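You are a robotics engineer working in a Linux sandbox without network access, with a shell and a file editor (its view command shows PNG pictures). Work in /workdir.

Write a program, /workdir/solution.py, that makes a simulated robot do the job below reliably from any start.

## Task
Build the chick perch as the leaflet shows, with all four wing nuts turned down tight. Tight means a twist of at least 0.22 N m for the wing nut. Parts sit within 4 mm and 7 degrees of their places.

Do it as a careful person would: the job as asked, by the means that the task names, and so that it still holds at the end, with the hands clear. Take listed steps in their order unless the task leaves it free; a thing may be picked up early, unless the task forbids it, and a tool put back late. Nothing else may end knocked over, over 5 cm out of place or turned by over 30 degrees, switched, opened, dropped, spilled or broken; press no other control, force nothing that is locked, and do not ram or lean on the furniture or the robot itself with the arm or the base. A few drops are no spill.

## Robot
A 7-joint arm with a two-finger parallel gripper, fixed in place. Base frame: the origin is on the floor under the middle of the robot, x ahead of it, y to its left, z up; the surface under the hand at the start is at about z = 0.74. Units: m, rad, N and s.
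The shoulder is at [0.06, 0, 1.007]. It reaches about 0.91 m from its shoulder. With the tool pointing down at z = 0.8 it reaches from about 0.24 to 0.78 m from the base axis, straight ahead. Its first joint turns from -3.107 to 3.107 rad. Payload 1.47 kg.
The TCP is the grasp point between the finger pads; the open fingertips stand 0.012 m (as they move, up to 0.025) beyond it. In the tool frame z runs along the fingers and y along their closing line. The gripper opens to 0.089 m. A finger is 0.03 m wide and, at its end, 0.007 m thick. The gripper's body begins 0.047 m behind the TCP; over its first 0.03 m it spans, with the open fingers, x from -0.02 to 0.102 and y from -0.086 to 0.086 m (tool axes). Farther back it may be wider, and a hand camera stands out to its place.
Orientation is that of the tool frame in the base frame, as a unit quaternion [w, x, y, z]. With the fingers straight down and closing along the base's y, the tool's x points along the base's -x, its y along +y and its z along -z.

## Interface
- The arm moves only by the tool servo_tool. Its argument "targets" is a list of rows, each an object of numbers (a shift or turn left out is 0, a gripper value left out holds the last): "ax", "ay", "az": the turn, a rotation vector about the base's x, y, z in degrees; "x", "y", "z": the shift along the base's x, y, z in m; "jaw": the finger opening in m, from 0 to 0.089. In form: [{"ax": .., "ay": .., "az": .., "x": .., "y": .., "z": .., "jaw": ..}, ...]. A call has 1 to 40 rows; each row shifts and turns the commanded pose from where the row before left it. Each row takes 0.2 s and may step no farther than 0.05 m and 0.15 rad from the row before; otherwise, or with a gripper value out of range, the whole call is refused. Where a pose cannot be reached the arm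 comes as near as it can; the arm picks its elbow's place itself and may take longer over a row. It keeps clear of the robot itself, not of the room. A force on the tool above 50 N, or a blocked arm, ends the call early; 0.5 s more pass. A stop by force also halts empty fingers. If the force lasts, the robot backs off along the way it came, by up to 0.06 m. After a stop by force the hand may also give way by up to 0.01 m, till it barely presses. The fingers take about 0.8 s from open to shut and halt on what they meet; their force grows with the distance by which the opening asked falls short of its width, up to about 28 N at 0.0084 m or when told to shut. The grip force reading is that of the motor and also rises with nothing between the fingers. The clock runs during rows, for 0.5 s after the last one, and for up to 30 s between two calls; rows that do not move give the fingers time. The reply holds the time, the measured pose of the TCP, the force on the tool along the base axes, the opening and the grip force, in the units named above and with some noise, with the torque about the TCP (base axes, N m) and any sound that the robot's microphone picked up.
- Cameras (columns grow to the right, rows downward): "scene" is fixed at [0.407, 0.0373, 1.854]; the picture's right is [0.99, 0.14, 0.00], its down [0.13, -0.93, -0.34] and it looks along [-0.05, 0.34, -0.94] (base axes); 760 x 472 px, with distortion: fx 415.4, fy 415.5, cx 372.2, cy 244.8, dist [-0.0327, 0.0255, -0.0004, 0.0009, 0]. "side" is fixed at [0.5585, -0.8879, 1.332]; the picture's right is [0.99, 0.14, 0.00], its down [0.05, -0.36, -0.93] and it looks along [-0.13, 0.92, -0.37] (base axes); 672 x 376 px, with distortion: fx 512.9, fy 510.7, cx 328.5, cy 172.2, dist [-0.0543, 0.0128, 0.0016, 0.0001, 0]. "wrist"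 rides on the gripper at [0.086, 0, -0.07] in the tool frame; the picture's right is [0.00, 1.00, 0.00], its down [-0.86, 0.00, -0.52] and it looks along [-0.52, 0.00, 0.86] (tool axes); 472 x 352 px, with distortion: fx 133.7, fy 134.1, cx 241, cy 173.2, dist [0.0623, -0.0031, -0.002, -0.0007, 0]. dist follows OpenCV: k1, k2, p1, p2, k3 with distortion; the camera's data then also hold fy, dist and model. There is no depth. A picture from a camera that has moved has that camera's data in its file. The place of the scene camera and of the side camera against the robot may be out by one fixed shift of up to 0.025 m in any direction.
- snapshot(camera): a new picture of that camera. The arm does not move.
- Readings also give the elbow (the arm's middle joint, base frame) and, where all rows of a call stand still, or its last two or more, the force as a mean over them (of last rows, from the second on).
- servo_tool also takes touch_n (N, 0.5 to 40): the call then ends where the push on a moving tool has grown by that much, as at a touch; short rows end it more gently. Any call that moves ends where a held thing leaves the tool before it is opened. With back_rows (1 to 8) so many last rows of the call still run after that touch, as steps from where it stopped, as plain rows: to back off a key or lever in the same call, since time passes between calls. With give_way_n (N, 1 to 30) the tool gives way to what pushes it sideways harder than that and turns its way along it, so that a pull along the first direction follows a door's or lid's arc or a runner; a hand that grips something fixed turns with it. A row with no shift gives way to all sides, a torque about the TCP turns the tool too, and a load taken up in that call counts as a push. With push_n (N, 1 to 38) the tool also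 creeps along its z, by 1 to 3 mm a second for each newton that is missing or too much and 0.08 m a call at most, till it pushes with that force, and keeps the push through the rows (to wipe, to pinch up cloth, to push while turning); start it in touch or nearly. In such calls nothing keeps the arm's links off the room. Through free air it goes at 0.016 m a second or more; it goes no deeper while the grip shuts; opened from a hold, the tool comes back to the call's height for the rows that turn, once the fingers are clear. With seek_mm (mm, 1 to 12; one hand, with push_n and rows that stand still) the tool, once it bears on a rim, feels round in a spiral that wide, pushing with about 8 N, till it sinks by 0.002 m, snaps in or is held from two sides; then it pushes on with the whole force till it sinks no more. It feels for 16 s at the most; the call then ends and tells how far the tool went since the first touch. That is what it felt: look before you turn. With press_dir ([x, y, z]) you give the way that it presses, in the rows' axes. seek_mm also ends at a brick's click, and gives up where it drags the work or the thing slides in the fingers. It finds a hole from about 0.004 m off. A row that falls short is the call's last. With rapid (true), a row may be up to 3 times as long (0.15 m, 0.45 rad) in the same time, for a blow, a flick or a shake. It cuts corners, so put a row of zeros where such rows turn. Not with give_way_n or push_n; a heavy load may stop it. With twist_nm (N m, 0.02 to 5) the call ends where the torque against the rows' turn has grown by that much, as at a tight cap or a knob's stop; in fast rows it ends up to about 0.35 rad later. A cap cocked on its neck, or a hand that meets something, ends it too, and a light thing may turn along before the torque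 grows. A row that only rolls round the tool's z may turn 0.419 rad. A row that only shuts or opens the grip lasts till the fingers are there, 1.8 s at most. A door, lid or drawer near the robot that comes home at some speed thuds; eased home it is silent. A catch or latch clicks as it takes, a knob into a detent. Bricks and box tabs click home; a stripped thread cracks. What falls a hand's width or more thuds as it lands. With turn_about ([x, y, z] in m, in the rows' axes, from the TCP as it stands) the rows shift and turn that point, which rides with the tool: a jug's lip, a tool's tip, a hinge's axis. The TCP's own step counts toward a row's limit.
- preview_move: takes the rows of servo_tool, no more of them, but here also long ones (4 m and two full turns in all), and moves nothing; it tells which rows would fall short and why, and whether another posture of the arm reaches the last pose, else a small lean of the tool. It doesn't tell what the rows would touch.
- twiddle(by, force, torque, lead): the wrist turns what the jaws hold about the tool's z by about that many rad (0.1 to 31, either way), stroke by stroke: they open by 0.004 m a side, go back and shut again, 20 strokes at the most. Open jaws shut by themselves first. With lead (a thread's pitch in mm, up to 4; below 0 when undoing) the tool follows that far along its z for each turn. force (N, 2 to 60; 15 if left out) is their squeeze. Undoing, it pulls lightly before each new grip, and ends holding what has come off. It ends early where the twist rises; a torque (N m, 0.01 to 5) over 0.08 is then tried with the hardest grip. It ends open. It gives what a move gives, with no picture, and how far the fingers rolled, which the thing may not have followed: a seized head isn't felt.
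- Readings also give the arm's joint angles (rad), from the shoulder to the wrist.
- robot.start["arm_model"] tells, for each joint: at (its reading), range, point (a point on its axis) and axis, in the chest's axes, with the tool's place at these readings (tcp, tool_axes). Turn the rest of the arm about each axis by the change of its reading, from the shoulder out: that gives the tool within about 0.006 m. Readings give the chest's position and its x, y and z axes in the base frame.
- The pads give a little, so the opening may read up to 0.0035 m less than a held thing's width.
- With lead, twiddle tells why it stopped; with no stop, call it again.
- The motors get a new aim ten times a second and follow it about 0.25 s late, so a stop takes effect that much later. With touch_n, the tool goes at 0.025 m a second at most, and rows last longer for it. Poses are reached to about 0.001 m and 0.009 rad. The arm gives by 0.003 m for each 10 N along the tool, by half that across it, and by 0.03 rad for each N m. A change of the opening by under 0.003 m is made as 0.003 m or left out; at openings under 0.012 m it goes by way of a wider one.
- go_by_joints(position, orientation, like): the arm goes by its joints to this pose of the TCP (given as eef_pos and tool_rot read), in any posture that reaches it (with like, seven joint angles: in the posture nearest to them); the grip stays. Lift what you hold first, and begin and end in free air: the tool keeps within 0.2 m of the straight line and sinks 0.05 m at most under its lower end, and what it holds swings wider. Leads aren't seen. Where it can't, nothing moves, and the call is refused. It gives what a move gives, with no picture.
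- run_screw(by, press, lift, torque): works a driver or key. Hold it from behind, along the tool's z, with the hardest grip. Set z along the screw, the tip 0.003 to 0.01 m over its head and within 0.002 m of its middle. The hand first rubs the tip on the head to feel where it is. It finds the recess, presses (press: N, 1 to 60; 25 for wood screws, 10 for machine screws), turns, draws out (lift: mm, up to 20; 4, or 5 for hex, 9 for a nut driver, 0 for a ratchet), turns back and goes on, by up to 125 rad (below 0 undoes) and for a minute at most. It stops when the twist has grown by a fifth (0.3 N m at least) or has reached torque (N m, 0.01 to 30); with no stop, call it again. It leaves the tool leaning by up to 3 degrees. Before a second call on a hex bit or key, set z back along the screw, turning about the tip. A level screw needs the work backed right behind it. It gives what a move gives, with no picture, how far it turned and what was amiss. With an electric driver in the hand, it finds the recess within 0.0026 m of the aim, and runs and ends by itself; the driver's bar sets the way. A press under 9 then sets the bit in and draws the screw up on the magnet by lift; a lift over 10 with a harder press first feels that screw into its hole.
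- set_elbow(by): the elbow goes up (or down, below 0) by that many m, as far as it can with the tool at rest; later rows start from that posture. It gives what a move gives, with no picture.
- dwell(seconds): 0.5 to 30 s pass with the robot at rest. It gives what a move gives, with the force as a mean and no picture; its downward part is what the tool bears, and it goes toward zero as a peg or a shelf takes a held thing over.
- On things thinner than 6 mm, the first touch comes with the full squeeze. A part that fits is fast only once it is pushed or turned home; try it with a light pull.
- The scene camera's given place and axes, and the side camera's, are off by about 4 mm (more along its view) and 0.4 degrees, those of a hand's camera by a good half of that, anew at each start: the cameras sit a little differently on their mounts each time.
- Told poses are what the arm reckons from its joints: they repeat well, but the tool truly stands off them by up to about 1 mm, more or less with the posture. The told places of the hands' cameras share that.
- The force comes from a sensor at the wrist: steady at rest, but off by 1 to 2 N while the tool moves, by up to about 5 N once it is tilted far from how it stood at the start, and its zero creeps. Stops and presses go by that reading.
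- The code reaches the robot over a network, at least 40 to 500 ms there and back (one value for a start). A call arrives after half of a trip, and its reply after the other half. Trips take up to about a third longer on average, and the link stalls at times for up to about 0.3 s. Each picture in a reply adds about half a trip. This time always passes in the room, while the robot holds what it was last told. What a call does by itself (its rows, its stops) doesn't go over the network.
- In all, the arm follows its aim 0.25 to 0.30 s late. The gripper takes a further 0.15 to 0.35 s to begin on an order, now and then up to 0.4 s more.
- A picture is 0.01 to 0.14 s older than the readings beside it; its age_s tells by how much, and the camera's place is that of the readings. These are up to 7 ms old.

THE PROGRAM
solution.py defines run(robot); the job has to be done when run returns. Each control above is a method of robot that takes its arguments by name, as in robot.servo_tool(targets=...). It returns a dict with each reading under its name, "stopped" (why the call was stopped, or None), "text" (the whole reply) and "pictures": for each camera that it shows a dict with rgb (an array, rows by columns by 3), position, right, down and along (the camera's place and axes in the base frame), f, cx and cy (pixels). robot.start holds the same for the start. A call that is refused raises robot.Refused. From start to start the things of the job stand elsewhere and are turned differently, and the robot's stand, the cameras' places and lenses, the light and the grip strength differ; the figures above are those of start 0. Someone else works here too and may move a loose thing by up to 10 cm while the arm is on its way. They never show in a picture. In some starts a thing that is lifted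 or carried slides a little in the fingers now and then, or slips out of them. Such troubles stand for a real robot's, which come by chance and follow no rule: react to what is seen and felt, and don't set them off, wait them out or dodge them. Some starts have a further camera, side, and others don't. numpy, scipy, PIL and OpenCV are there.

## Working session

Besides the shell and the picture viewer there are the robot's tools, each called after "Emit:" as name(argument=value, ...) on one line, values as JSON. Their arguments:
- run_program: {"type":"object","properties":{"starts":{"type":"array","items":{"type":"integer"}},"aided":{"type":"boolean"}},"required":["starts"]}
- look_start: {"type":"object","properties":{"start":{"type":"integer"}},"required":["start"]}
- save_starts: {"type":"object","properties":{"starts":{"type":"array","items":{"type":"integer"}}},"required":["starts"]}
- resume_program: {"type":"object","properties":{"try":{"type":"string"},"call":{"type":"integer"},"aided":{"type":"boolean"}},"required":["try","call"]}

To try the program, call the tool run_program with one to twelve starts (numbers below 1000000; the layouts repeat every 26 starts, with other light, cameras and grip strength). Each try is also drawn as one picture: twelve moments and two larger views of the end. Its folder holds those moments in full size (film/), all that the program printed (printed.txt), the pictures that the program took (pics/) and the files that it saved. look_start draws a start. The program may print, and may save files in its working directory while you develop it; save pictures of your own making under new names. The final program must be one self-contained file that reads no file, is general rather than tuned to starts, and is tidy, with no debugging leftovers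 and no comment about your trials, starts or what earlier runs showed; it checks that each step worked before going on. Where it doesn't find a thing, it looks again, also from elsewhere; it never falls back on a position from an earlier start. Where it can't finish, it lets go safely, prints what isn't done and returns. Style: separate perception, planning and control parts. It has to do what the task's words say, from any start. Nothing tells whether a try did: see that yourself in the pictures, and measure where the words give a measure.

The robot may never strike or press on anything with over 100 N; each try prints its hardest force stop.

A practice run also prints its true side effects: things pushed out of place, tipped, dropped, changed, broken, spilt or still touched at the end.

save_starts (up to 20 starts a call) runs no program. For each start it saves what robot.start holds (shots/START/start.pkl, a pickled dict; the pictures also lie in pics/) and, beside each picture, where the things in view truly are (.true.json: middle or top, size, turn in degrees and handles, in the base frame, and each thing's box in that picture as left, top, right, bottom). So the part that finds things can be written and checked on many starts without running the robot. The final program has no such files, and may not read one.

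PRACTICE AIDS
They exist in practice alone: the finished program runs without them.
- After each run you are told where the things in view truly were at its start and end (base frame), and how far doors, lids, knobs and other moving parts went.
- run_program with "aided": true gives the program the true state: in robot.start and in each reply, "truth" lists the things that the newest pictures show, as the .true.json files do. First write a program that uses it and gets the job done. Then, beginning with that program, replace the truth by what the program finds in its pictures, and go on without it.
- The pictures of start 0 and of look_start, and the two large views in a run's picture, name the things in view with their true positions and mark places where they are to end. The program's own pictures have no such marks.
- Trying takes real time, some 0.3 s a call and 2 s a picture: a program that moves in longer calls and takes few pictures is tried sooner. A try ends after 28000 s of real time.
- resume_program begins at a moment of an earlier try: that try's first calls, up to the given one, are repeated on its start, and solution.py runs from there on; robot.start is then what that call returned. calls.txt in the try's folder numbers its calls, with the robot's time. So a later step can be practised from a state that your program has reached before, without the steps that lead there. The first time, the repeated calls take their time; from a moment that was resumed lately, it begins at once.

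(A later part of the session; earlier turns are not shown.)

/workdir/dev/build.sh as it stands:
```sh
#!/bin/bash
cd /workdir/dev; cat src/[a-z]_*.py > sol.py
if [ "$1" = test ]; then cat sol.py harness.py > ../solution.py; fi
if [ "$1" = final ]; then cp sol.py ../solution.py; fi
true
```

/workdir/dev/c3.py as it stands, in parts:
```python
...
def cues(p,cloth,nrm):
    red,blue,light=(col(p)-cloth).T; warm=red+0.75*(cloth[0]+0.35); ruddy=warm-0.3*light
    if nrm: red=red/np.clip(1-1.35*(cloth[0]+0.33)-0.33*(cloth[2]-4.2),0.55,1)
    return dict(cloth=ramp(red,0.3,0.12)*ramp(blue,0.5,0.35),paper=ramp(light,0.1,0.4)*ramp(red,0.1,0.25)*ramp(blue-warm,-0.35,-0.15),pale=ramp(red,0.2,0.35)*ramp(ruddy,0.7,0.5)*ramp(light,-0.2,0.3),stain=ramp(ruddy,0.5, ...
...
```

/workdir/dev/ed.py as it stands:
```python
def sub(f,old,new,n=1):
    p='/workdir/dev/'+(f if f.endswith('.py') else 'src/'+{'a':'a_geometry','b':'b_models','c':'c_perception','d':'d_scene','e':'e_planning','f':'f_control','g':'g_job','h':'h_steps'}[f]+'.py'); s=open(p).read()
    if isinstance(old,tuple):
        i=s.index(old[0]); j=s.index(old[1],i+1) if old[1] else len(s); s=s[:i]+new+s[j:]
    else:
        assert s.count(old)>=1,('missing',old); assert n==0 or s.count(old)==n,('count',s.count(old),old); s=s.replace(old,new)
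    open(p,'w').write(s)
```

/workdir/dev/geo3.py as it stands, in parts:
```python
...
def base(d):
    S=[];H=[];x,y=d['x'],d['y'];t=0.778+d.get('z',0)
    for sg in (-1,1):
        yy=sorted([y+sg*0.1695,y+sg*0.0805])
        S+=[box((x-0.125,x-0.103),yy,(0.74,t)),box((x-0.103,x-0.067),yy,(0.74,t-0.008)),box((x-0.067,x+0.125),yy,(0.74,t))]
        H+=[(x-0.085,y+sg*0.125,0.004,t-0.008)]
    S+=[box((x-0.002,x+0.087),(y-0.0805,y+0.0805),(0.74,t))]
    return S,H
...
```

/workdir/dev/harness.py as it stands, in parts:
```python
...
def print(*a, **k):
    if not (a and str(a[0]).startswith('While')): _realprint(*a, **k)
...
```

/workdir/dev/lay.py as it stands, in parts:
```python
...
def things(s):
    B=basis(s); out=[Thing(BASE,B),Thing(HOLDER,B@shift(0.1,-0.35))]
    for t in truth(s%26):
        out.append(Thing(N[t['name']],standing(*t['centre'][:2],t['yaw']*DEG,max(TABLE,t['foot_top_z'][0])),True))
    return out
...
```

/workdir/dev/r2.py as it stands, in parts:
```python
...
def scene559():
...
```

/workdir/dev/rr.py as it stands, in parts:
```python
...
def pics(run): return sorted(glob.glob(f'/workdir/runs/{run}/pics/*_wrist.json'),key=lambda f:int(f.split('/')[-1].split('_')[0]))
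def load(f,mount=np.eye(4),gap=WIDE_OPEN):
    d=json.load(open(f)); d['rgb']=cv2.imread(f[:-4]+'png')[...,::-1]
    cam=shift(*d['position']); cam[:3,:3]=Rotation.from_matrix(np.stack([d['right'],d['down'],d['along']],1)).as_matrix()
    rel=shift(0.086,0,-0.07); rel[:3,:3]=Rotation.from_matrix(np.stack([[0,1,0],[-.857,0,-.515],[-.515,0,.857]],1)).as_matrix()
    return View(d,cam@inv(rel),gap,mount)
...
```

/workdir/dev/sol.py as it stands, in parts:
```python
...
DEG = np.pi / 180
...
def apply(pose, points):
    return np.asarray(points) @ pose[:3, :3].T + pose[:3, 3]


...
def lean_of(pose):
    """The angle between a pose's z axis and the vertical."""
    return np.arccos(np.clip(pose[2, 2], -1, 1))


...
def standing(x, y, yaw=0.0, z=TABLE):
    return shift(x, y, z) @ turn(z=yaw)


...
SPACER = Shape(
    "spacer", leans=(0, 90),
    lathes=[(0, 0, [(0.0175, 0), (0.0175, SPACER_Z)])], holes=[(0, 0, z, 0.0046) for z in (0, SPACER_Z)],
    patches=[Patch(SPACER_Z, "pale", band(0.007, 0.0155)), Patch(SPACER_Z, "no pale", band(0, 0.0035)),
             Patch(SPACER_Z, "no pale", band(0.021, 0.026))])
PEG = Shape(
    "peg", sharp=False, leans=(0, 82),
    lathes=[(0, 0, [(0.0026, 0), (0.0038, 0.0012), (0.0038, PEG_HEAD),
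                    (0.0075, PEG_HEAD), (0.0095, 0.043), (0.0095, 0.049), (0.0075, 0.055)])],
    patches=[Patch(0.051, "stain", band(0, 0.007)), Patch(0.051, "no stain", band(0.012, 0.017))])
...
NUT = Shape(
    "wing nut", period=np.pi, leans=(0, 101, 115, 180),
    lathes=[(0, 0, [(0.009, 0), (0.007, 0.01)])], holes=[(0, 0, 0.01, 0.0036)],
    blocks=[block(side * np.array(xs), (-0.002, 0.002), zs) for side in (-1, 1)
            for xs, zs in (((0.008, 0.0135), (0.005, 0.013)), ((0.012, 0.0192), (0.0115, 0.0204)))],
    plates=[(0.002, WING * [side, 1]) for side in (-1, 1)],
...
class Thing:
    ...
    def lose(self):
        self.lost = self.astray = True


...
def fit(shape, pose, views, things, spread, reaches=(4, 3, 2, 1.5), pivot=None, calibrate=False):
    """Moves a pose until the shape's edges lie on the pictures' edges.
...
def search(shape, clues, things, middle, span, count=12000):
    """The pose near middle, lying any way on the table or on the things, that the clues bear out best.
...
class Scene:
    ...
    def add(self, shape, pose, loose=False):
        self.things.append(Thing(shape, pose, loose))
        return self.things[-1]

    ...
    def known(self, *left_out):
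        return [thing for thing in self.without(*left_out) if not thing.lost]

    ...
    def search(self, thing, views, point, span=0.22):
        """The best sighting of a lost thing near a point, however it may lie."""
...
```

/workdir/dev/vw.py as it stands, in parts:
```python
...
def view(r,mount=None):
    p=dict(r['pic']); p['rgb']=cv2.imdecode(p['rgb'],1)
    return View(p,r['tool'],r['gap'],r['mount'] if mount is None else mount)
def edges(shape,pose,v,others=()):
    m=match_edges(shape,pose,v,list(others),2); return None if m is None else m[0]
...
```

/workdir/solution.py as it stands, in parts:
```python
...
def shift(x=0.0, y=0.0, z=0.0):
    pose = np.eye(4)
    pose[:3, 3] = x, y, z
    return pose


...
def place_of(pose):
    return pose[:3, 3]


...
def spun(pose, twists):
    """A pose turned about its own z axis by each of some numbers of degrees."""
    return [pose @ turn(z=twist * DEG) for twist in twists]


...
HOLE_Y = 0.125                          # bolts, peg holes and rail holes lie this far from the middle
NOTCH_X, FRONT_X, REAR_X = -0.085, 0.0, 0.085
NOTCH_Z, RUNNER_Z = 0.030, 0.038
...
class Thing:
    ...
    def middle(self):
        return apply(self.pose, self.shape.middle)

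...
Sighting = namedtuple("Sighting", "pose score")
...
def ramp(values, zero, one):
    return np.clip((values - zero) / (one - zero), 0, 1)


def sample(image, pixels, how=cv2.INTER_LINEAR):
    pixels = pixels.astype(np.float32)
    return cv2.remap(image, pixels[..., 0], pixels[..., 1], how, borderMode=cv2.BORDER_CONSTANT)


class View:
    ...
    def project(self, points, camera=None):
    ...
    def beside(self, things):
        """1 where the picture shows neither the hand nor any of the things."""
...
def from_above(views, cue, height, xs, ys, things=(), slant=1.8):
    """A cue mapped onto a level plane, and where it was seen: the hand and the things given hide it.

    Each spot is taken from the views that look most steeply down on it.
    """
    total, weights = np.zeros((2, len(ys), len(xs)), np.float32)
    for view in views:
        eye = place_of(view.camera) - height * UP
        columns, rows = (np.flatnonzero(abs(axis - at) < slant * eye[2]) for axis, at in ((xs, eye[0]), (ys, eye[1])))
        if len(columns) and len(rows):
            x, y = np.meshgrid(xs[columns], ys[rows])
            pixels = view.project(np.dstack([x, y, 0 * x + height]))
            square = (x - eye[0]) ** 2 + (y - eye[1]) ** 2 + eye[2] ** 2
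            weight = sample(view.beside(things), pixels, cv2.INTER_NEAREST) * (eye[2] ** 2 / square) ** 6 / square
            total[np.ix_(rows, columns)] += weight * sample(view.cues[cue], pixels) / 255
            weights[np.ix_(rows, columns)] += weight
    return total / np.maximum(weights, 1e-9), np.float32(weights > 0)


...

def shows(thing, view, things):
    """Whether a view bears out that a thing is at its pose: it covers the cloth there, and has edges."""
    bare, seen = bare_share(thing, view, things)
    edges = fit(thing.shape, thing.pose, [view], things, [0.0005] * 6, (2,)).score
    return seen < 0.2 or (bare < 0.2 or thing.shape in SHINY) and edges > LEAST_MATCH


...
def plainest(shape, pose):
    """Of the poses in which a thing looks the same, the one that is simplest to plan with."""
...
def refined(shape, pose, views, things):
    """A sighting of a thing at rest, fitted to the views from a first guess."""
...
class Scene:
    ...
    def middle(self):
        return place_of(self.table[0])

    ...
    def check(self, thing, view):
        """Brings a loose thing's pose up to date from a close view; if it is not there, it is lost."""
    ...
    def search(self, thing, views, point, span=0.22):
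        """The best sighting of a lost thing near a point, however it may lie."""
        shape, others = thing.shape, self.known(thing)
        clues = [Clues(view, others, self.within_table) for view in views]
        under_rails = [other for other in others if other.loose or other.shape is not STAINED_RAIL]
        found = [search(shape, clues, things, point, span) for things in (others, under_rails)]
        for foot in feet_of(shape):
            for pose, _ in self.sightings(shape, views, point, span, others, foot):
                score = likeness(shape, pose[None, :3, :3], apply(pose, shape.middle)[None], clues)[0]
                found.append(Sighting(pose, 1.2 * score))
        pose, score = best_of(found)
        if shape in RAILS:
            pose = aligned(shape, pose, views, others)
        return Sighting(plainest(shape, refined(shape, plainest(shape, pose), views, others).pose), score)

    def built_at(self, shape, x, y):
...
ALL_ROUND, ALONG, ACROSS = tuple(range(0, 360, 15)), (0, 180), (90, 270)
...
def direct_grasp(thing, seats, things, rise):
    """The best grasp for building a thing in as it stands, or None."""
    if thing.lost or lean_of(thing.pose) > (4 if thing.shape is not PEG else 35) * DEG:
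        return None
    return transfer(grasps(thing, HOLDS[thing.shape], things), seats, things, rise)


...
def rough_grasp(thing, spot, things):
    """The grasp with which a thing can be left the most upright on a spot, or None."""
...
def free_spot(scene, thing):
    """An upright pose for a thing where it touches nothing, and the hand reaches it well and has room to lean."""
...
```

```bash
cd /workdir/dev; cat > r3.py <<'E'
from r2 import *
s,mount,t=scene559(); F=pics('067_start559')
P=[np.array(json.load(open(f))['position']) for f in F]
k=int(sys.argv[1])
def go(t,a,tag):
    V=[load(f,mount) for f in F[a:a+5]]; pt=np.r_[P[a][:2],0.76]
    f=s.search(t,V,pt); m=apply(f.pose,t.shape.middle)
    print(tag,t.shape.name,a,m.round(3),'lean',round(lean_of(f.pose)/DEG),'score %.3f'%f.score,'fit %.2f'%fit(t.shape,f.pose,V,s.known(t),[.0005]*6,(2,)).score,flush=True)
    return f
f=go(t,74,'true')
if k==0:
    for a in (84,99,109): go(t,a,'true')
t.pose,t.lost=f.pose,False
for sh in ((SPACER,PEG),(SPACER,NUT))[k]:
    u=s.add(sh,standing(0,0),True); u.lose()
    for a in (((74,99,104),(79,119,124))[k] if sh is SPACER else (74,99,104,124)): go(u,a,'false')
    s.things.remove(u)
E
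export OMP_NUM_THREADS=1; python3 r3.py 0 > /tmp/o0 2>&1 & python3 r3.py 1 > /tmp/o1 2>&1; wait; cat /tmp/o0 /tmp/o1
```

```text
Traceback (most recent call last):
  File "/workdir/dev/r3.py", line 4, in <module>
    k=int(sys.argv[1])
          ^^^
NameError: name 'sys' is not defined. Did you forget to import 'sys'?
Traceback (most recent call last):
  File "/workdir/dev/r3.py", line 4, in <module>
    k=int(sys.argv[1])
          ^^^
NameError: name 'sys' is not defined. Did you forget to import 'sys'?
```

```bash
cd /workdir/dev; sed -i '1a import sys' r3.py; export OMP_NUM_THREADS=1; python3 r3.py 0 > /tmp/o0 2>&1 & python3 r3.py 1 > /tmp/o1 2>&1; wait; cat /tmp/o0 /tmp/o1; cat ed.py
```

```text
true spacer 74 [0.584 0.111 0.796] lean 91 score 0.113 fit 0.53
true spacer 84 [0.584 0.111 0.796] lean 91 score 0.110 fit 0.56
true spacer 99 [0.555 0.139 0.796] lean 90 score 0.071 fit 0.15
true spacer 109 [0.584 0.11  0.796] lean 90 score 0.125 fit 0.63
false spacer 74 [0.558 0.158 0.796] lean 89 score 0.070 fit 0.08
false spacer 99 [0.43  0.072 0.812] lean 0 score 0.061 fit 0.13
false spacer 104 [0.558 0.166 0.806] lean 27 score 0.122 fit 0.25
false peg 74 [0.578 0.148 0.785] lean 82 score 0.165 fit 0.10
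false peg 99 [ 0.485 -0.023  0.78 ] lean 83 score 0.140 fit 0.22
false peg 104 [0.375 0.344 0.767] lean 82 score 0.134 fit 0.18
false peg 124 [ 0.451 -0.054  0.79 ] lean 82 score 0.148 fit 0.31
true spacer 74 [0.584 0.111 0.796] lean 91 score 0.113 fit 0.53
false spacer 79 [ 0.625 -0.05   0.803] lean 11 score 0.092 fit 0.26
false spacer 119 [0.636 0.116 0.796] lean 90 score 0.058 fit 0.29
false spacer 124 [ 0.619 -0.174  0.798] lean 90 score 0.057 fit 0.13
false wing nut 74 [0.426 0.062 0.797] lean 129 score 0.336 fit 0.31
false wing nut 99 [ 0.411 -0.058  0.799] lean 0 score 0.224 fit 0.22
false wing nut 104 [0.425 0.082 0.799] lean 0 score 0.276 fit 0.09
false wing nut 124 [ 0.607 -0.039  0.791] lean 30 score 0.179 fit 0.14
def sub(f,old,new,n=1):
    p='/workdir/dev/'+(f if f.endswith('.py') else 'src/'+{'a':'a_geometry','b':'b_models','c':'c_perception','d':'d_scene','e':'e_planning','f':'f_control','g':'g_job','h':'h_steps'}[f]+'.py'); s=open(p).read()
    if isinstance(old,tuple):
        i=s.index(old[0]); j=s.index(old[1],i+1) if old[1] else len(s); s=s[:i]+new+s[j:]
    else:
        assert s.count(old)>=1,('missing',old); assert n==0 or s.count(old)==n,('count',s.count(old),old); s=s.replace(old,new)
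    open(p,'w').write(s)
```

```bash
cd /workdir/dev; cat > e1.py <<'E'
from ed import sub
sub('c',('        if len(columns) and len(rows):\n','    return total / np.maximum'),'''        if not (len(columns) and len(rows)):
            continue
        free = view.beside(things)
        for strip in np.array_split(rows, len(rows) // 100 + 1):        # a whole map at once takes much memory
            x, y = np.meshgrid(xs[columns], ys[strip])
            pixels = view.project(np.dstack([x, y, 0 * x + height]))
            square = (x - eye[0]) ** 2 + (y - eye[1]) ** 2 + eye[2] ** 2
            weight = sample(free, pixels, cv2.INTER_NEAREST) * (eye[2] ** 2 / square) ** 6 / square
            total[np.ix_(strip, columns)] += weight * sample(view.cues[cue], pixels) / 255
            weights[np.ix_(strip, columns)] += weight
''')
sub('c','''def shows(thing, view, things):''','''def outline_share(shape, pose, views, things):
    """How much of the outline that a shape has at a pose lies on the pictures' edges."""
    return fit(shape, pose, views, things, [0.0005] * 6, (2,)).score


def shows(thing, view, things):''')
sub('c','''    edges = fit(thing.shape, thing.pose, [view], things, [0.0005] * 6, (2,)).score
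''','''    edges = outline_share(thing.shape, thing.pose, [view], things)
''')
sub('d','''        return Sighting(plainest(shape, refined(shape, plainest(shape, pose), views, others).pose), score)
''','''        pose = plainest(shape, refined(shape, plainest(shape, pose), views, others).pose)
        if shape is SPACER:             # on the base, which is of the same wood, it shows by little but its outline
            score *= 1 + 2 * ramp(outline_share(shape, pose, views, others), 0.33, 0.53)
        return Sighting(pose, score)
''')
E
python3 e1.py && ./build.sh final && awk 'length>120' /workdir/solution.py | wc -l; export OMP_NUM_THREADS=1
cat > r4.py <<'E'
from r2 import *
s,mount,t=scene559(); F=pics('067_start559')
for a in (69,74):
    V=[load(f,mount) for f in F[a:a+5]]; f=s.search(t,V,np.r_[place_of(V[0].camera)[:2],0.76]); print(apply(f.pose,SPACER.middle).round(3),round(f.score,3))
t.pose,t.lost=f.pose,False
s.check(t,V[0]); print('lost after check',t.lost,t.astray,t.middle.round(3))
seats=[s.base.pose@p for p in spun(shift(REAR_X,HOLE_Y,RUNNER_Z),ALL_ROUND)]
t0=time.time(); g=direct_grasp(t,seats,s.known(t),0.1); print('direct',g and (g.cost,g.tool.round(2)),time.time()-t0)
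g=rough_grasp(t,free_spot(s,t),s.known(t)); print('rough',g and (g.cost,g.tool.round(2)),time.time()-t0)
E
python3 r4.py > /tmp/o1 2>&1 & cp /tmp/s559.pkl /tmp/s559_old.pkl; sleep 3; time python3 rr.py; wait; echo; cat /tmp/o1; cmp /tmp/s559.pkl /tmp/s559_old.pkl && echo same
```

```text
0
start 139
overview 143
views 299
holder 308
stock 376
search 395
robot [0.06  0.    0.905]; base [0.515 0.051 0.817]; leaflet [0.79  0.269 0.875]; cup [ 0.615 -0.299  0.784]; mirror [ 0.615 -0.374  0.806]; holder [ 0.615 -0.299  0.76 ]; pale rail [0.547 0.285 0.75 ]; stained rail [0.51  0.354 0.75 ]; stained rail [0.506 0.523 0.75 ]; spacer [ 0.435 -0.294  0.762]; spacer [ 0.425 -0.368  0.762]; spacer [ 0.814 -0.206  0.762]; spacer [0.336 0.135 0.762]; spacer [ 0.471 -0.165  0.762]; spacer [ 0.322 -0.34   0.762]; peg [0.694 0.089 0.768]; peg [ 0.648 -0.187  0.768]; wing nut [ 0.34 -0.13  0.75]; wing nut [ 0.791 -0.412  0.751]; wing nut [ 0.697 -0.129  0.751]; wing nut [ 0.525 -0.185  0.751]; 
[0.584 0.11  0.796] 0.351
[0.584 0.111 0.796] 0.341
lost after check False True [0.584 0.11  0.795]
direct None 2.9087066650390625e-05
rough (np.float64(2.8408602507438876), array([[-0.14, -0.99,  0.11,  0.58],
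       [-0.77,  0.17,  0.61,  0.09],
       [-0.62, -0.  , -0.78,  0.81],
       [ 0.  ,  0.  ,  0.  ,  1.  ]])) 2.920977830886841
same
real	0m50.620s
user	1m10.424s
sys	0m0.913s
```

Emit:
run_program(starts=[559,585,588,590,591,593,594])

```text
start 559: the program ran to its end; ended at 1560 s after 647 calls; force stops 0; side effects: none; picture: runs/068_start559/film.png
truly, at the start (base frame, m): pale rail middle [0.547, 0.284, 0.749], turned -5.0 degrees; stained rail middle [0.51, 0.353, 0.749], turned 0.0 degrees; stained rail middle [0.506, 0.522, 0.749], turned -153.0 degrees; round spacer middle [0.425, -0.368, 0.762], turned 148.0 degrees; round spacer middle [0.321, -0.341, 0.762], turned 154.0 degrees; round spacer middle [0.813, -0.207, 0.762], turned -75.0 degrees; round spacer middle [0.435, -0.295, 0.762], turned -112.0 degrees; round spacer middle [0.336, 0.133, 0.762], turned -98.0 degrees; round spacer middle [0.471, -0.166, 0.762], turned -141.0 degrees; wooden peg middle [0.647, -0.188, 0.77], turned -117.0 degrees; wooden peg middle [0.694, 0.088, 0.767], turned 71.0 degrees; treat cup middle [0.615, -0.3, 0.784], turned -90.0 degrees; small mirror middle [0.615, -0.375, 0.806], turned 0.0 degrees; wing nut middle [0.34, -0.131, 0.75], turned 171.0 degrees; wing nut middle [0.524, -0.186, 0.75], turned -95.0 degrees; wing nut middle [0.696, -0.13, 0.75], turned -67.0 degrees
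truly, at the end (base frame, m): pale rail middle [0.43, 0.05, 0.779], turned 90.0 degrees; stained rail middle [0.601, 0.05, 0.877], turned 90.0 degrees; stained rail middle [0.516, 0.051, 0.832], turned -90.0 degrees; round spacer middle [0.601, -0.074, 0.8], turned -176.0 degrees; round spacer middle [0.602, -0.074, 0.845], turned -177.0 degrees; round spacer middle [0.601, 0.176, 0.845], turned -44.0 degrees; round spacer middle [0.516, 0.176, 0.8], turned -46.0 degrees; round spacer middle [0.601, 0.176, 0.8], turned -122.0 degrees; round spacer middle [0.516, -0.075, 0.8], turned -156.0 degrees; wooden peg middle [0.431, -0.074, 0.779], turned -114.0 degrees; wooden peg middle [0.43, 0.175, 0.779], turned 90.0 degrees; treat cup middle [0.516, 0.05, 0.846], turned 0.0 degrees; small mirror middle [0.601, 0.05, 0.913], turned -90.0 degrees; wing nut middle [0.516, -0.075, 0.852], turned -63.0 degrees; wing nut middle [0.601, -0.074, 0.897], turned 112.0 degrees; wing nut middle [0.515, 0.175, 0.852], turned 145.0 degrees
While trying to lay the pale rail in the notches, the pale rail is no longer where it was.
While trying to turn the front right wing nut down tight, the wing nut slipped out of the fingers.
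The chick perch is built.

start 585: the program ran to its end; ended at 1398 s after 583 calls; force stops 0; side effects: none; picture: runs/068_start585/film.png
truly, at the start (base frame, m): pale rail middle [0.547, 0.284, 0.749], turned -5.0 degrees; stained rail middle [0.51, 0.353, 0.749], turned 0.0 degrees; stained rail middle [0.506, 0.522, 0.749], turned -153.0 degrees; round spacer middle [0.425, -0.368, 0.762], turned 148.0 degrees; round spacer middle [0.321, -0.341, 0.762], turned 154.0 degrees; round spacer middle [0.813, -0.207, 0.762], turned -75.0 degrees; round spacer middle [0.435, -0.295, 0.762], turned -112.0 degrees; round spacer middle [0.336, 0.133, 0.762], turned -98.0 degrees; round spacer middle [0.471, -0.166, 0.762], turned -141.0 degrees; wooden peg middle [0.647, -0.188, 0.77], turned -117.0 degrees; wooden peg middle [0.694, 0.088, 0.767], turned 71.0 degrees; treat cup middle [0.615, -0.3, 0.784], turned -90.0 degrees; small mirror middle [0.615, -0.375, 0.806], turned 0.0 degrees; wing nut middle [0.34, -0.131, 0.75], turned 171.0 degrees; wing nut middle [0.524, -0.186, 0.75], turned -95.0 degrees; wing nut middle [0.696, -0.13, 0.75], turned -67.0 degrees
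truly, at the end (base frame, m): pale rail middle [0.431, 0.049, 0.779], turned 90.0 degrees; stained rail middle [0.6, 0.049, 0.877], turned 90.0 degrees; stained rail middle [0.515, 0.049, 0.832], turned -90.0 degrees; round spacer middle [0.6, -0.075, 0.8], turned -179.0 degrees; round spacer middle [0.601, -0.076, 0.845], turned -160.0 degrees; round spacer middle [0.601, 0.175, 0.845], turned -34.0 degrees; round spacer middle [0.516, -0.076, 0.8], turned -97.0 degrees; round spacer middle [0.601, 0.175, 0.8], turned -126.0 degrees; round spacer middle [0.516, 0.174, 0.8], turned -97.0 degrees; wooden peg middle [0.431, -0.076, 0.779], turned -131.0 degrees; wooden peg middle [0.43, 0.175, 0.779], turned 91.0 degrees; treat cup middle [0.515, 0.049, 0.846], turned 0.0 degrees; small mirror middle [0.6, 0.049, 0.913], turned -90.0 degrees; wing nut middle [0.516, -0.076, 0.852], turned -64.0 degrees; wing nut middle [0.601, -0.076, 0.897], turned 113.0 degrees; wing nut middle [0.515, 0.174, 0.852], turned 144.0 degrees
While trying to lay the pale rail in the notches, the pale rail slipped out of the fingers.
While trying to turn the rear left wing nut down tight, the arm has met something.
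The chick perch is built.

start 588: the program ran to its end; ended at 1443 s after 529 calls; force stops 0; side effects: none; picture: runs/068_start588/film.png
truly, at the start (base frame, m): pale rail middle [0.457, 0.314, 0.749], turned -4.0 degrees; stained rail middle [0.455, 0.406, 0.749], turned -8.0 degrees; stained rail middle [0.476, 0.608, 0.749], turned -164.0 degrees; round spacer middle [0.46, -0.244, 0.762], turned 83.0 degrees; round spacer middle [0.46, -0.124, 0.762], turned 177.0 degrees; round spacer middle [0.304, -0.261, 0.762], turned -131.0 degrees; round spacer middle [0.328, -0.186, 0.762], turned 164.0 degrees; round spacer middle [0.3, -0.03, 0.762], turned 18.0 degrees; round spacer middle [0.352, -0.118, 0.762], turned -103.0 degrees; wooden peg middle [0.76, -0.168, 0.767], turned -150.0 degrees; wooden peg middle [0.558, -0.355, 0.77], turned 20.0 degrees; treat cup middle [0.565, -0.25, 0.784], turned -90.0 degrees; small mirror middle [0.565, -0.325, 0.806], turned 0.0 degrees; wing nut middle [0.723, -0.234, 0.75], turned 158.0 degrees; wing nut middle [0.677, 0.04, 0.75], turned 4.0 degrees; wing nut middle [0.398, -0.276, 0.75], turned -159.0 degrees
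truly, at the end (base frame, m): pale rail middle [0.381, 0.1, 0.779], turned 90.0 degrees; stained rail middle [0.465, 0.1, 0.832], turned 90.0 degrees; stained rail middle [0.55, 0.099, 0.877], turned 90.0 degrees; round spacer middle [0.55, -0.025, 0.8], turned 106.0 degrees; round spacer middle [0.465, -0.026, 0.8], turned 163.0 degrees; round spacer middle [0.551, 0.226, 0.8], turned -53.0 degrees; round spacer middle [0.467, 0.225, 0.8], turned -134.0 degrees; round spacer middle [0.551, 0.224, 0.845], turned 47.0 degrees; round spacer middle [0.551, -0.026, 0.845], turned -88.0 degrees; wooden peg middle [0.381, 0.225, 0.779], turned 144.0 degrees; wooden peg middle [0.381, -0.024, 0.779], turned 103.0 degrees; treat cup middle [0.465, 0.1, 0.846], turned 0.0 degrees; small mirror middle [0.551, 0.099, 0.913], turned -90.0 degrees; wing nut middle [0.466, 0.225, 0.852], turned -28.0 degrees; wing nut middle [0.465, -0.025, 0.852], turned 121.0 degrees; wing nut middle [0.551, 0.225, 0.897], turned -38.0 degrees
The chick perch is built.

start 590: the program ran to its end; ended at 1409 s after 612 calls; force stops 2, the hardest at 86 N; side effects: none; picture: runs/068_start590/film.png
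truly, at the start (base frame, m): pale rail middle [0.123, 0.607, 0.749], turned 36.0 degrees; stained rail middle [-0.036, 0.757, 0.749], turned 56.0 degrees; stained rail middle [0.031, 0.647, 0.749], turned 45.0 degrees; round spacer middle [0.394, 0.199, 0.762], turned 82.0 degrees; round spacer middle [0.267, 0.236, 0.762], turned -134.0 degrees; round spacer middle [0.641, 0.046, 0.762], turned -129.0 degrees; round spacer middle [0.512, 0.216, 0.762], turned -46.0 degrees; round spacer middle [0.475, 0.318, 0.762], turned 179.0 degrees; round spacer middle [0.555, 0.47, 0.762], turned 147.0 degrees; wooden peg middle [0.477, 0.505, 0.767], turned 120.0 degrees; wooden peg middle [0.57, 0.108, 0.767], turned 46.0 degrees; treat cup middle [0.612, 0.258, 0.784], turned -45.0 degrees; small mirror middle [0.665, 0.205, 0.806], turned 45.0 degrees; wing nut middle [0.46, 0.083, 0.75], turned -38.0 degrees; wing nut middle [0.541, 0.176, 0.75], turned -157.0 degrees; wing nut middle [0.617, 0.403, 0.75], turned 79.0 degrees
truly, at the end (base frame, m): pale rail middle [0.233, 0.492, 0.779], turned 86.0 degrees; stained rail middle [0.366, 0.477, 0.869], turned -78.0 degrees; stained rail middle [0.316, 0.487, 0.832], turned 86.0 degrees; round spacer middle [0.393, 0.356, 0.8], turned 40.0 degrees; round spacer middle [0.31, 0.362, 0.8], turned -153.0 degrees; round spacer middle [0.393, 0.356, 0.845], turned -168.0 degrees; round spacer middle [0.326, 0.611, 0.8], turned -49.0 degrees; round spacer middle [0.409, 0.606, 0.845], turned -158.0 degrees; round spacer middle [0.41, 0.605, 0.8], turned 132.0 degrees; wooden peg middle [0.24, 0.617, 0.78], turned 101.0 degrees; wooden peg middle [0.224, 0.367, 0.779], turned 26.0 degrees; treat cup middle [0.612, 0.258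, 0.784], turned -45.0 degrees; small mirror middle [0.665, 0.205, 0.806], turned 45.0 degrees; wing nut middle [0.442, 0.219, 0.75], turned 30.0 degrees; wing nut middle [0.309, 0.362, 0.852], turned -55.0 degrees; wing nut middle [0.305, 0.591, 0.788], turned 91.0 degrees
While trying to turn the front left wing nut down tight, the wing nut slipped out of the fingers.
While trying to turn the front left wing nut down tight, the wing nut has shifted in the fingers.
While trying to turn the front left wing nut down tight, the arm has met something.
While trying to turn the front left wing nut down tight, the base has moved.
While trying to turn the front left wing nut down tight, the wing nut has shifted in the fingers.
While trying to turn the front left wing nut down tight, the base has moved.
While trying to turn the front left wing nut down tight, the wing nut cannot be got at.
While trying to turn the front left wing nut down tight, the base has moved.
Stopped. Not done: turn the front left wing nut down tight; turn the rear right wing nut down tight; turn the rear left wing nut down tight; put the cup in the front rail; put the mirror in the rear rail.

start 591: the program ran to its end; ended at 4282 s after 1426 calls; force stops 0; side effects: none; picture: runs/068_start591/film.png
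truly, at the start (base frame, m): pale rail middle [0.455, 0.287, 0.749], turned -5.0 degrees; stained rail middle [0.481, 0.37, 0.749], turned -4.0 degrees; stained rail middle [0.468, 0.487, 0.749], turned -176.0 degrees; round spacer middle [0.491, -0.309, 0.762], turned -100.0 degrees; round spacer middle [0.307, -0.292, 0.762], turned 35.0 degrees; round spacer middle [0.404, -0.298, 0.762], turned -154.0 degrees; round spacer middle [0.641, -0.235, 0.762], turned 161.0 degrees; round spacer middle [0.288, -0.192, 0.762], turned -160.0 degrees; round spacer middle [0.456, -0.402, 0.762], turned 77.0 degrees; wooden peg middle [0.327, -0.371, 0.767], turned -79.0 degrees; wooden peg middle [0.646, 0.041, 0.767], turned -26.0 degrees; treat cup middle [0.565, -0.3, 0.784], turned -90.0 degrees; small mirror middle [0.565, -0.375, 0.806], turned 0.0 degrees; wing nut middle [0.373, -0.236, 0.75], turned 61.0 degrees; wing nut middle [0.391, -0.168, 0.75], turned 63.0 degrees; wing nut middle [0.297, 0.036, 0.75], turned -169.0 degrees
truly, at the end (base frame, m): pale rail middle [0.379, 0.049, 0.779], turned -90.0 degrees; stained rail middle [0.464, 0.05, 0.832], turned 91.0 degrees; stained rail middle [0.549, 0.05, 0.877], turned -90.0 degrees; round spacer middle [0.548, 0.175, 0.845], turned -69.0 degrees; round spacer middle [0.464, -0.075, 0.8], turned -144.0 degrees; round spacer middle [0.548, 0.176, 0.8], turned -90.0 degrees; round spacer middle [0.55, -0.075, 0.845], turned 161.0 degrees; round spacer middle [0.463, 0.175, 0.8], turned -85.0 degrees; round spacer middle [0.55, -0.074, 0.8], turned 108.0 degrees; wooden peg middle [0.378, 0.175, 0.779], turned 12.0 degrees; wooden peg middle [0.379, -0.075, 0.779], turned -43.0 degrees; treat cup middle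 [0.464, 0.05, 0.846], turned 1.0 degrees; small mirror middle [0.549, 0.05, 0.913], turned -89.0 degrees; wing nut middle [0.549, -0.075, 0.897], turned -66.0 degrees; wing nut middle [0.548, 0.175, 0.897], turned -38.0 degrees; wing nut middle [0.464, -0.075, 0.852], turned -66.0 degrees
While trying to lay the pale rail in the notches, the pale rail slipped out of the fingers.
While trying to lay the pale rail in the notches, the pale rail cannot be taken squarely.
While trying to lay the pale rail in the notches, the pale rail cannot be taken squarely.
While trying to lay the pale rail in the notches, the pale rail cannot be taken squarely.
While trying to lay the pale rail in the notches, the pale rail cannot be taken squarely.
While trying to put the front right spacer on its bolt, the spacer slipped out of the fingers.
While trying to turn the front right wing nut down tight, the wing nut slipped out of the fingers.
The chick perch is built.

start 593: the program ran to its end; ended at 1455 s after 622 calls; force stops 0; side effects: none; picture: runs/068_start593/film.png
truly, at the start (base frame, m): pale rail middle [0.152, 0.574, 0.749], turned 45.0 degrees; stained rail middle [0.075, 0.64, 0.749], turned 50.0 degrees; stained rail middle [-0.006, 0.749, 0.749], turned -123.0 degrees; round spacer middle [0.33, 0.169, 0.762], turned 49.0 degrees; round spacer middle [0.503, 0.044, 0.762], turned 9.0 degrees; round spacer middle [0.468, 0.236, 0.762], turned 26.0 degrees; round spacer middle [0.63, -0.005, 0.762], turned 120.0 degrees; round spacer middle [0.544, 0.12, 0.762], turned -157.0 degrees; round spacer middle [0.758, 0.267, 0.762], turned -176.0 degrees; wooden peg middle [0.537, 0.513, 0.767], turned 11.0 degrees; wooden peg middle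 [0.657, 0.417, 0.767], turned -27.0 degrees; treat cup middle [0.647, 0.223, 0.784], turned -45.0 degrees; small mirror middle [0.7, 0.17, 0.806], turned 45.0 degrees; wing nut middle [0.241, 0.256, 0.75], turned -136.0 degrees; wing nut middle [0.694, 0.095, 0.75], turned -5.0 degrees; wing nut middle [0.355, 0.112, 0.75], turned -38.0 degrees
truly, at the end (base frame, m): pale rail middle [0.27, 0.34, 0.779], turned 135.0 degrees; stained rail middle [0.33, 0.4, 0.832], turned 135.0 degrees; stained rail middle [0.39, 0.459, 0.877], turned 135.0 degrees; round spacer middle [0.242, 0.489, 0.8], turned 93.0 degrees; round spacer middle [0.479, 0.371, 0.845], turned 54.0 degrees; round spacer middle [0.419, 0.312, 0.8], turned 10.0 degrees; round spacer middle [0.479, 0.371, 0.8], turned 165.0 degrees; round spacer middle [0.301, 0.547, 0.8], turned -107.0 degrees; round spacer middle [0.302, 0.549, 0.845], turned -131.0 degrees; wooden peg middle [0.358, 0.251, 0.779], turned 12.0 degrees; wooden peg middle [0.182, 0.428, 0.779], turned 28.0 degrees; treat cup middle [0.331, 0.4, 0.846], turned 45.0 degrees; small mirror middle [0.39, 0.46, 0.913], turned -45.0 degrees; wing nut middle [0.418, 0.311, 0.852], turned -12.0 degrees; wing nut middle [0.302, 0.548, 0.897], turned 5.0 degrees; wing nut middle [0.241, 0.488, 0.852], turned -167.0 degrees
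The chick perch is built.

start 594: the program ran to its end; ended at 1826 s after 685 calls; force stops 0; side effects: none; picture: runs/068_start594/film.png
truly, at the start (base frame, m): pale rail middle [0.074, 0.601, 0.749], turned 47.0 degrees; stained rail middle [0.022, 0.679, 0.749], turned 47.0 degrees; stained rail middle [-0.046, 0.763, 0.749], turned -130.0 degrees; round spacer middle [0.146, 0.348, 0.762], turned 85.0 degrees; round spacer middle [0.495, 0.227, 0.762], turned -167.0 degrees; round spacer middle [0.629, 0.426, 0.762], turned -166.0 degrees; round spacer middle [0.431, 0.191, 0.762], turned 50.0 degrees; round spacer middle [0.202, 0.296, 0.762], turned 54.0 degrees; round spacer middle [0.473, 0.326, 0.762], turned 76.0 degrees; wooden peg middle [0.423, 0.072, 0.767], turned -111.0 degrees; wooden peg middle [0.488, 0.47, 0.767], turned 70.0 degrees; treat cup middle [0.576, 0.293, 0.784], turned -45.0 degrees; small mirror middle [0.629, 0.24, 0.806], turned 45.0 degrees; wing nut middle [0.548, 0.154, 0.75], turned 97.0 degrees; wing nut middle [0.316, 0.187, 0.75], turned 165.0 degrees; wing nut middle [0.704, 0.241, 0.75], turned 76.0 degrees
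truly, at the end (base frame, m): pale rail middle [0.197, 0.409, 0.779], turned 135.0 degrees; stained rail middle [0.257, 0.47, 0.832], turned 135.0 degrees; stained rail middle [0.317, 0.529, 0.877], turned 135.0 degrees; round spacer middle [0.406, 0.44, 0.8], turned 60.0 degrees; round spacer middle [0.229, 0.616, 0.8], turned -115.0 degrees; round spacer middle [0.407, 0.44, 0.845], turned -150.0 degrees; round spacer middle [0.346, 0.38, 0.8], turned 93.0 degrees; round spacer middle [0.17, 0.557, 0.8], turned 68.0 degrees; round spacer middle [0.229, 0.617, 0.845], turned 106.0 degrees; wooden peg middle [0.109, 0.496, 0.779], turned -33.0 degrees; wooden peg middle [0.286, 0.32, 0.779], turned 87.0 degrees; treat cup middle [0.257, 0.469, 0.846], turned -120.0 degrees; small mirror middle [0.317, 0.528, 0.913], turned -45.0 degrees; wing nut middle [0.169, 0.556, 0.852], turned -146.0 degrees; wing nut middle [0.346, 0.38, 0.852], turned -4.0 degrees; wing nut middle [0.406, 0.44, 0.897], turned 174.0 degrees
While trying to put the cup in the front rail, the cup slipped out of the fingers.
While trying to put the cup in the front rail, the cup is no longer where it was.
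The chick perch is built.
```

View /workdir/runs/068_start590/film.png

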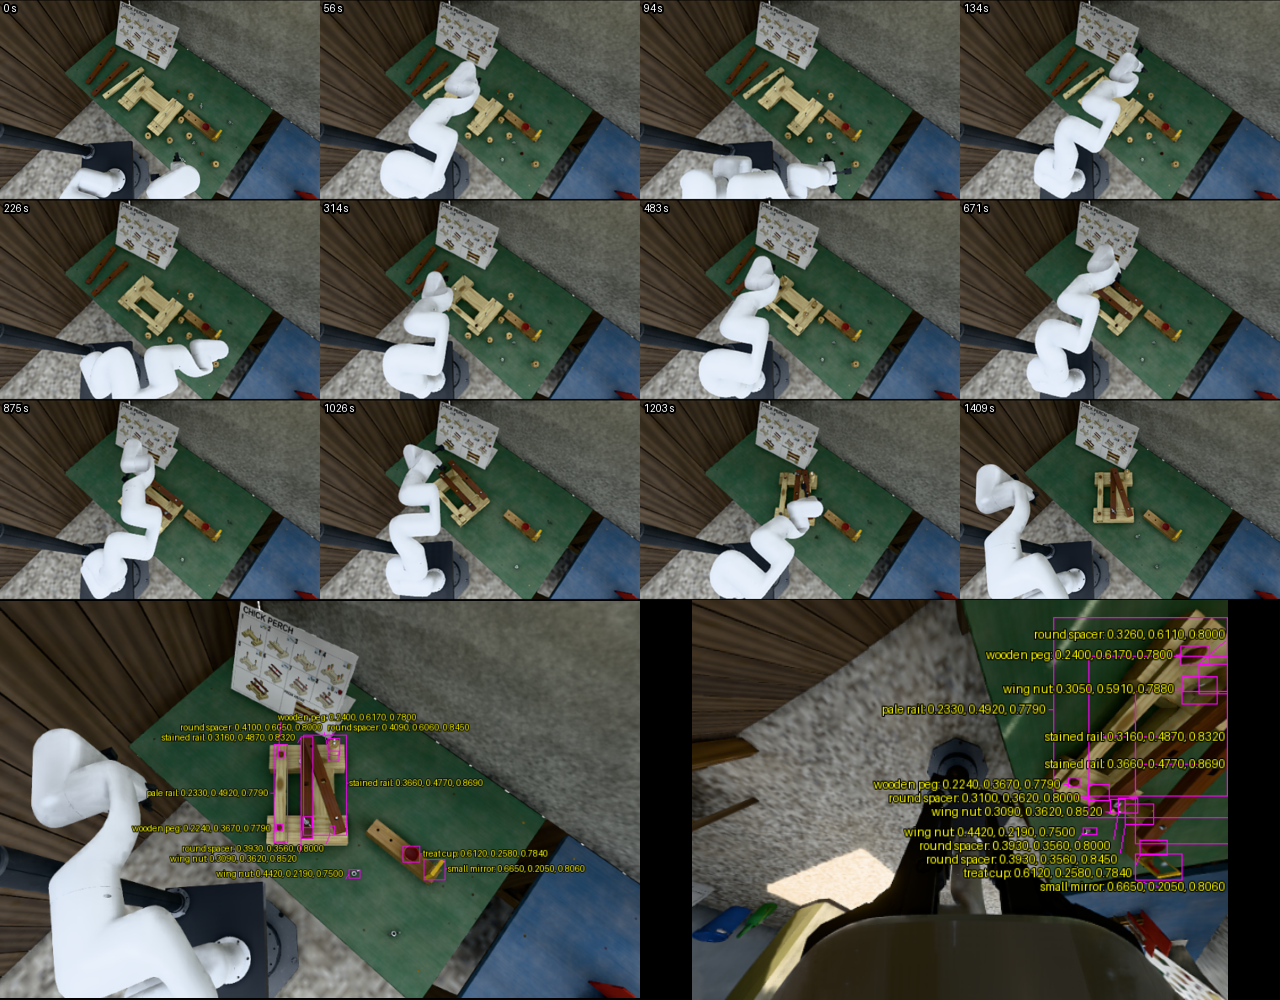

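```bash
cd /workdir/runs/068_start590; grep -v "servo_tool$\|snapshot$" calls.txt | tail -30 | tr '\n' ';'; echo; python3 - <<'E'
import glob,json
fs=sorted(glob.glob('pics/*_wrist.json'),key=lambda f:int(f.split('/')[-1].split('_')[0]))
sn=[l.split() for l in open('calls.txt') if 'snapshot' in l]
print(len(fs),len(sn))
for i,f in enumerate(fs):
    if i>=100:
        d=json.load(open(f)); print(i,'c'+sn[i-1][0],'%.0fs'%float(sn[i-1][1]),'%.2f,%.2f,%.2f'%tuple(d['position']),end=' | ')
E
cat /workdir/dev/src/f_control.py
```

```text
61 121.7 s set_elbow;146 301.9 s set_elbow;149 304.7 s set_elbow;293 615.8 s set_elbow;309 647.3 s set_elbow;329 682.8 s set_elbow;333 688.5 s set_elbow;378 812.6 s go_by_joints;391 851.3 s set_elbow;401 878.2 s set_elbow;404 882.1 s set_elbow;417 905.2 s go_by_joints;425 925.6 s go_by_joints;427 935.4 s set_elbow;431 942.0 s set_elbow;449 988.7 s go_by_joints;468 1030.2 s set_elbow;471 1033.4 s set_elbow;474 1037.5 s set_elbow;477 1050.9 s set_elbow;494 1084.0 s go_by_joints;507 1120.2 s set_elbow;512 1137.5 s set_elbow;519 1152.3 s go_by_joints;536 1193.6 s set_elbow;553 1234.6 s set_elbow;560 1287.2 s go_by_joints;577 1324.5 s set_elbow;591 1365.3 s set_elbow;599 1381.5 s go_by_joints;
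162 161
100 c368 792s 0.63,0.49,0.86 | 101 c381 820s 0.60,0.42,0.94 | 102 c383 823s 0.69,0.48,0.94 | 103 c385 827s 0.54,0.50,0.94 | 104 c387 834s 0.52,0.35,0.94 | 105 c389 836s 0.67,0.33,0.94 | 106 c392 852s 0.62,0.40,0.89 | 107 c395 860s 0.63,0.49,0.88 | 108 c402 878s 0.18,0.50,1.00 | 109 c406 884s 0.14,0.46,0.95 | 110 c420 912s 0.14,0.60,0.94 | 111 c428 936s 0.46,0.08,0.89 | 112 c432 942s 0.53,0.03,0.86 | 113 c439 959s 0.18,0.50,1.00 | 114 c443 974s 0.62,0.04,0.86 | 115 c451 993s 0.41,-0.30,1.19 | 116 c453 997s 0.51,-0.08,1.19 | 117 c455 1000s 0.49,0.16,1.19 | 118 c457 1004s 0.35,0.35,1.19 | 119 c459 1008s 0.14,0.45,1.19 | 120 c461 1012s -0.10,0.43,1.19 | 121 c464 1022s 0.14,0.60,0.98 | 122 c466 1026s 0.15,0.71,0.98 | 123 c469 1030s 0.03,0.62,0.98 | 124 c472 1034s 0.12,0.50,0.98 | 125 c475 1038s 0.24,0.59,1.00 | 126 c478 1051s 0.14,0.60,1.00 | 127 c481 1058s 0.22,0.59,0.99 | 128 c497 1093s 0.54,0.04,0.89 | 129 c500 1098s 0.62,0.05,0.86 | 130 c508 1120s 0.12,0.57,1.00 | 131 c513 1138s 0.52,0.26,0.86 | 132 c521 1159s 0.41,-0.30,1.19 | 133 c523 1162s 0.51,-0.08,1.19 | 134 c525 1166s 0.49,0.16,1.19 | 135 c527 1169s 0.35,0.35,1.19 | 136 c529 1173s 0.14,0.45,1.19 | 137 c531 1177s -0.10,0.43,1.19 | 138 c534 1188s 0.43,0.54,0.98 | 139 c537 1194s 0.49,0.63,0.98 | 140 c539 1198s 0.34,0.60,0.98 | 141 c541 1203s 0.37,0.45,0.98 | 142 c543 1207s 0.52,0.48,0.98 | 143 c545 1220s 0.25,0.34,0.98 | 144 c547 1222s 0.30,0.44,0.98 | 145 c549 1226s 0.16,0.40,0.98 | 146 c551 1230s 0.20,0.25,0.98 | 147 c554 1235s 0.34,0.29,0.98 | 148 c556 1247s 0.24,0.50,0.95 | 149 c562 1295s 0.78,0.28,0.91 | 150 c565 1300s 0.83,0.32,0.89 | 151 c571 1312s 0.60,0.04,0.88 | 152 c578 1325s 0.54,0.04,0.89 | 153 c581 1332s 0.53,0.12,0.86 | 154 c587 1347s 0.12,0.58,1.00 | 155 c592 1366s 0.62,0.04,0.86 | 156 c601 1386s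 0.41,-0.30,1.19 | 157 c603 1390s 0.51,-0.08,1.19 | 158 c605 1393s 0.49,0.16,1.19 | 159 c607 1397s 0.35,0.35,1.19 | 160 c609 1400s 0.14,0.45,1.19 | 161 c611 1405s -0.10,0.43,1.19 | 

# ======================================================================================
# Control
# ======================================================================================

SLACK = np.repeat([0.0006, 0.33 * DEG], 3)      # the arm stands at most this far from its commanded pose
STILL = np.zeros(6)
HIGH = 1.09                             # a height of the tool that is clear of everything


class Setback(Exception):
    """A step did not work out this time."""


class Slip(Setback):
    """What was held has left the fingers."""


class BaseMoved(Setback):
    """The base is no longer where it was seen."""


class Arm:
    """The arm, its gripper and its camera. tool is the measured pose and aim the commanded one."""

    def __init__(self, robot):
        self.robot = robot
        self.mount = np.eye(4)
        self.note(robot.start)

    def call(self, control, **arguments):
        try:
            return getattr(self.robot, control)(**arguments)
        except self.robot.Refused as refusal:
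            raise Setback(f"the robot refused a move ({refusal})") from refusal

    def note(self, reply, aim=None):
        w, x, y, z = reply["tool_rot"]
        self.tool = shift(*reply["eef_pos"])
        self.tool[:3, :3] = Rotation.from_quat([x, y, z, w]).as_matrix()
        self.aim = self.tool if aim is None else stepped(self.tool, step_between(self.tool, aim).clip(-SLACK, SLACK))
        self.gap = reply["finger_gap"]
        self.force = np.array(reply.get("mean force", reply["contact_force"]))
        self.torque = np.array(reply["wrist_torque"])
        self.joints = np.array(reply["joint angles"])
        self.stopped = bool(reply["stopped"])

    @property
    def height(self):
        return self.tool[2, 3]

    def send(self, rows, **options):
        """Runs rows, each a step or an opening of the fingers; False if something stopped them."""
        for first in range(0, len(rows), 40):
            targets, aim = [], self.aim
            for row in rows[first:first + 40]:
                if np.ndim(row):
                    targets.append(dict(zip(("x", "y", "z", "ax", "ay", "az"), np.r_[row[:3], row[3:] / DEG].tolist())))
                    aim = stepped(aim, row)
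                else:
                    targets.append({"jaw": float(min(row, WIDE_OPEN))})
            self.note(self.call("servo_tool", targets=targets, **options), aim)
            if self.stopped:
                return False
        return True

    def follow(self, *legs):
        """Goes through lists of poses, with a pause at the end of each."""
        rows, last = [], self.aim
        for poses in legs:
            for goal in poses:
                for pose in line(last, goal):
                    rows.append(step_between(last, pose))
                    last = pose
            rows += [STILL] * 2
        return self.send(rows)

    def settle(self, goal):
        """Closes what small gap is left to a goal."""
        for _ in range(2):
            step = step_between(self.aim, goal)
            if (abs(step) > SLACK / 3).any():
                self.send([*pieces(step, 0.015, 0.06), STILL])

    def feel(self, way, touch, pace=0.002):
        """Moves straight along way until the push has grown by touch; False if it did."""
        return self.send(pieces(np.r_[way, 0, 0, 0], pace), touch_n=touch)

    def feel_to(self, goal, touch, pace=0.002):
        return self.feel(place_of(goal) - place_of(self.aim), touch, pace)

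    def lower_to(self, height, touch, pace=0.002):
        return self.feel(min(height - self.aim[2, 3], 0) * UP, touch, pace)

    def rolling(self, angle, pace=0.4):
        """The rows that roll a downward tool, anticlockwise from above."""
        return pieces(np.r_[0, 0, 0, angle * UP], swing=pace)

    def unwind(self):
        """Rises as far as it can, and goes on into the posture that has the elbow up and the wrist unrolled."""
        if not self.send(pieces(np.r_[max(0.0, HIGH - self.height) * UP, 0, 0, 0], 0.03)):
            raise Setback("the arm has met something")
        bearing = azimuth(place_of(self.tool))
        goal = from_polar([0.4, bearing, HIGH, 0, 0, 0])
        x, y, z, w = Rotation.from_matrix(goal[:3, :3]).as_quat().tolist()
        with suppress(Setback):
            self.note(self.call("go_by_joints", position=place_of(goal).tolist(), orientation=[w, x, y, z],
                                like=[float(bearing), -0.2, 0, 1.9, 0, 1.4, 0]))

    def raise_elbow(self):
        """Brings an elbow that has drifted sideways back over the arm."""
        if abs(self.joints[2]) > 0.5:
            with suppress(Setback):
                self.note(self.call("set_elbow", by=0.1), self.aim)

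    def look(self):
        return View(self.call("snapshot", camera="wrist")["pictures"]["wrist"], self.tool, self.gap, self.mount)
```

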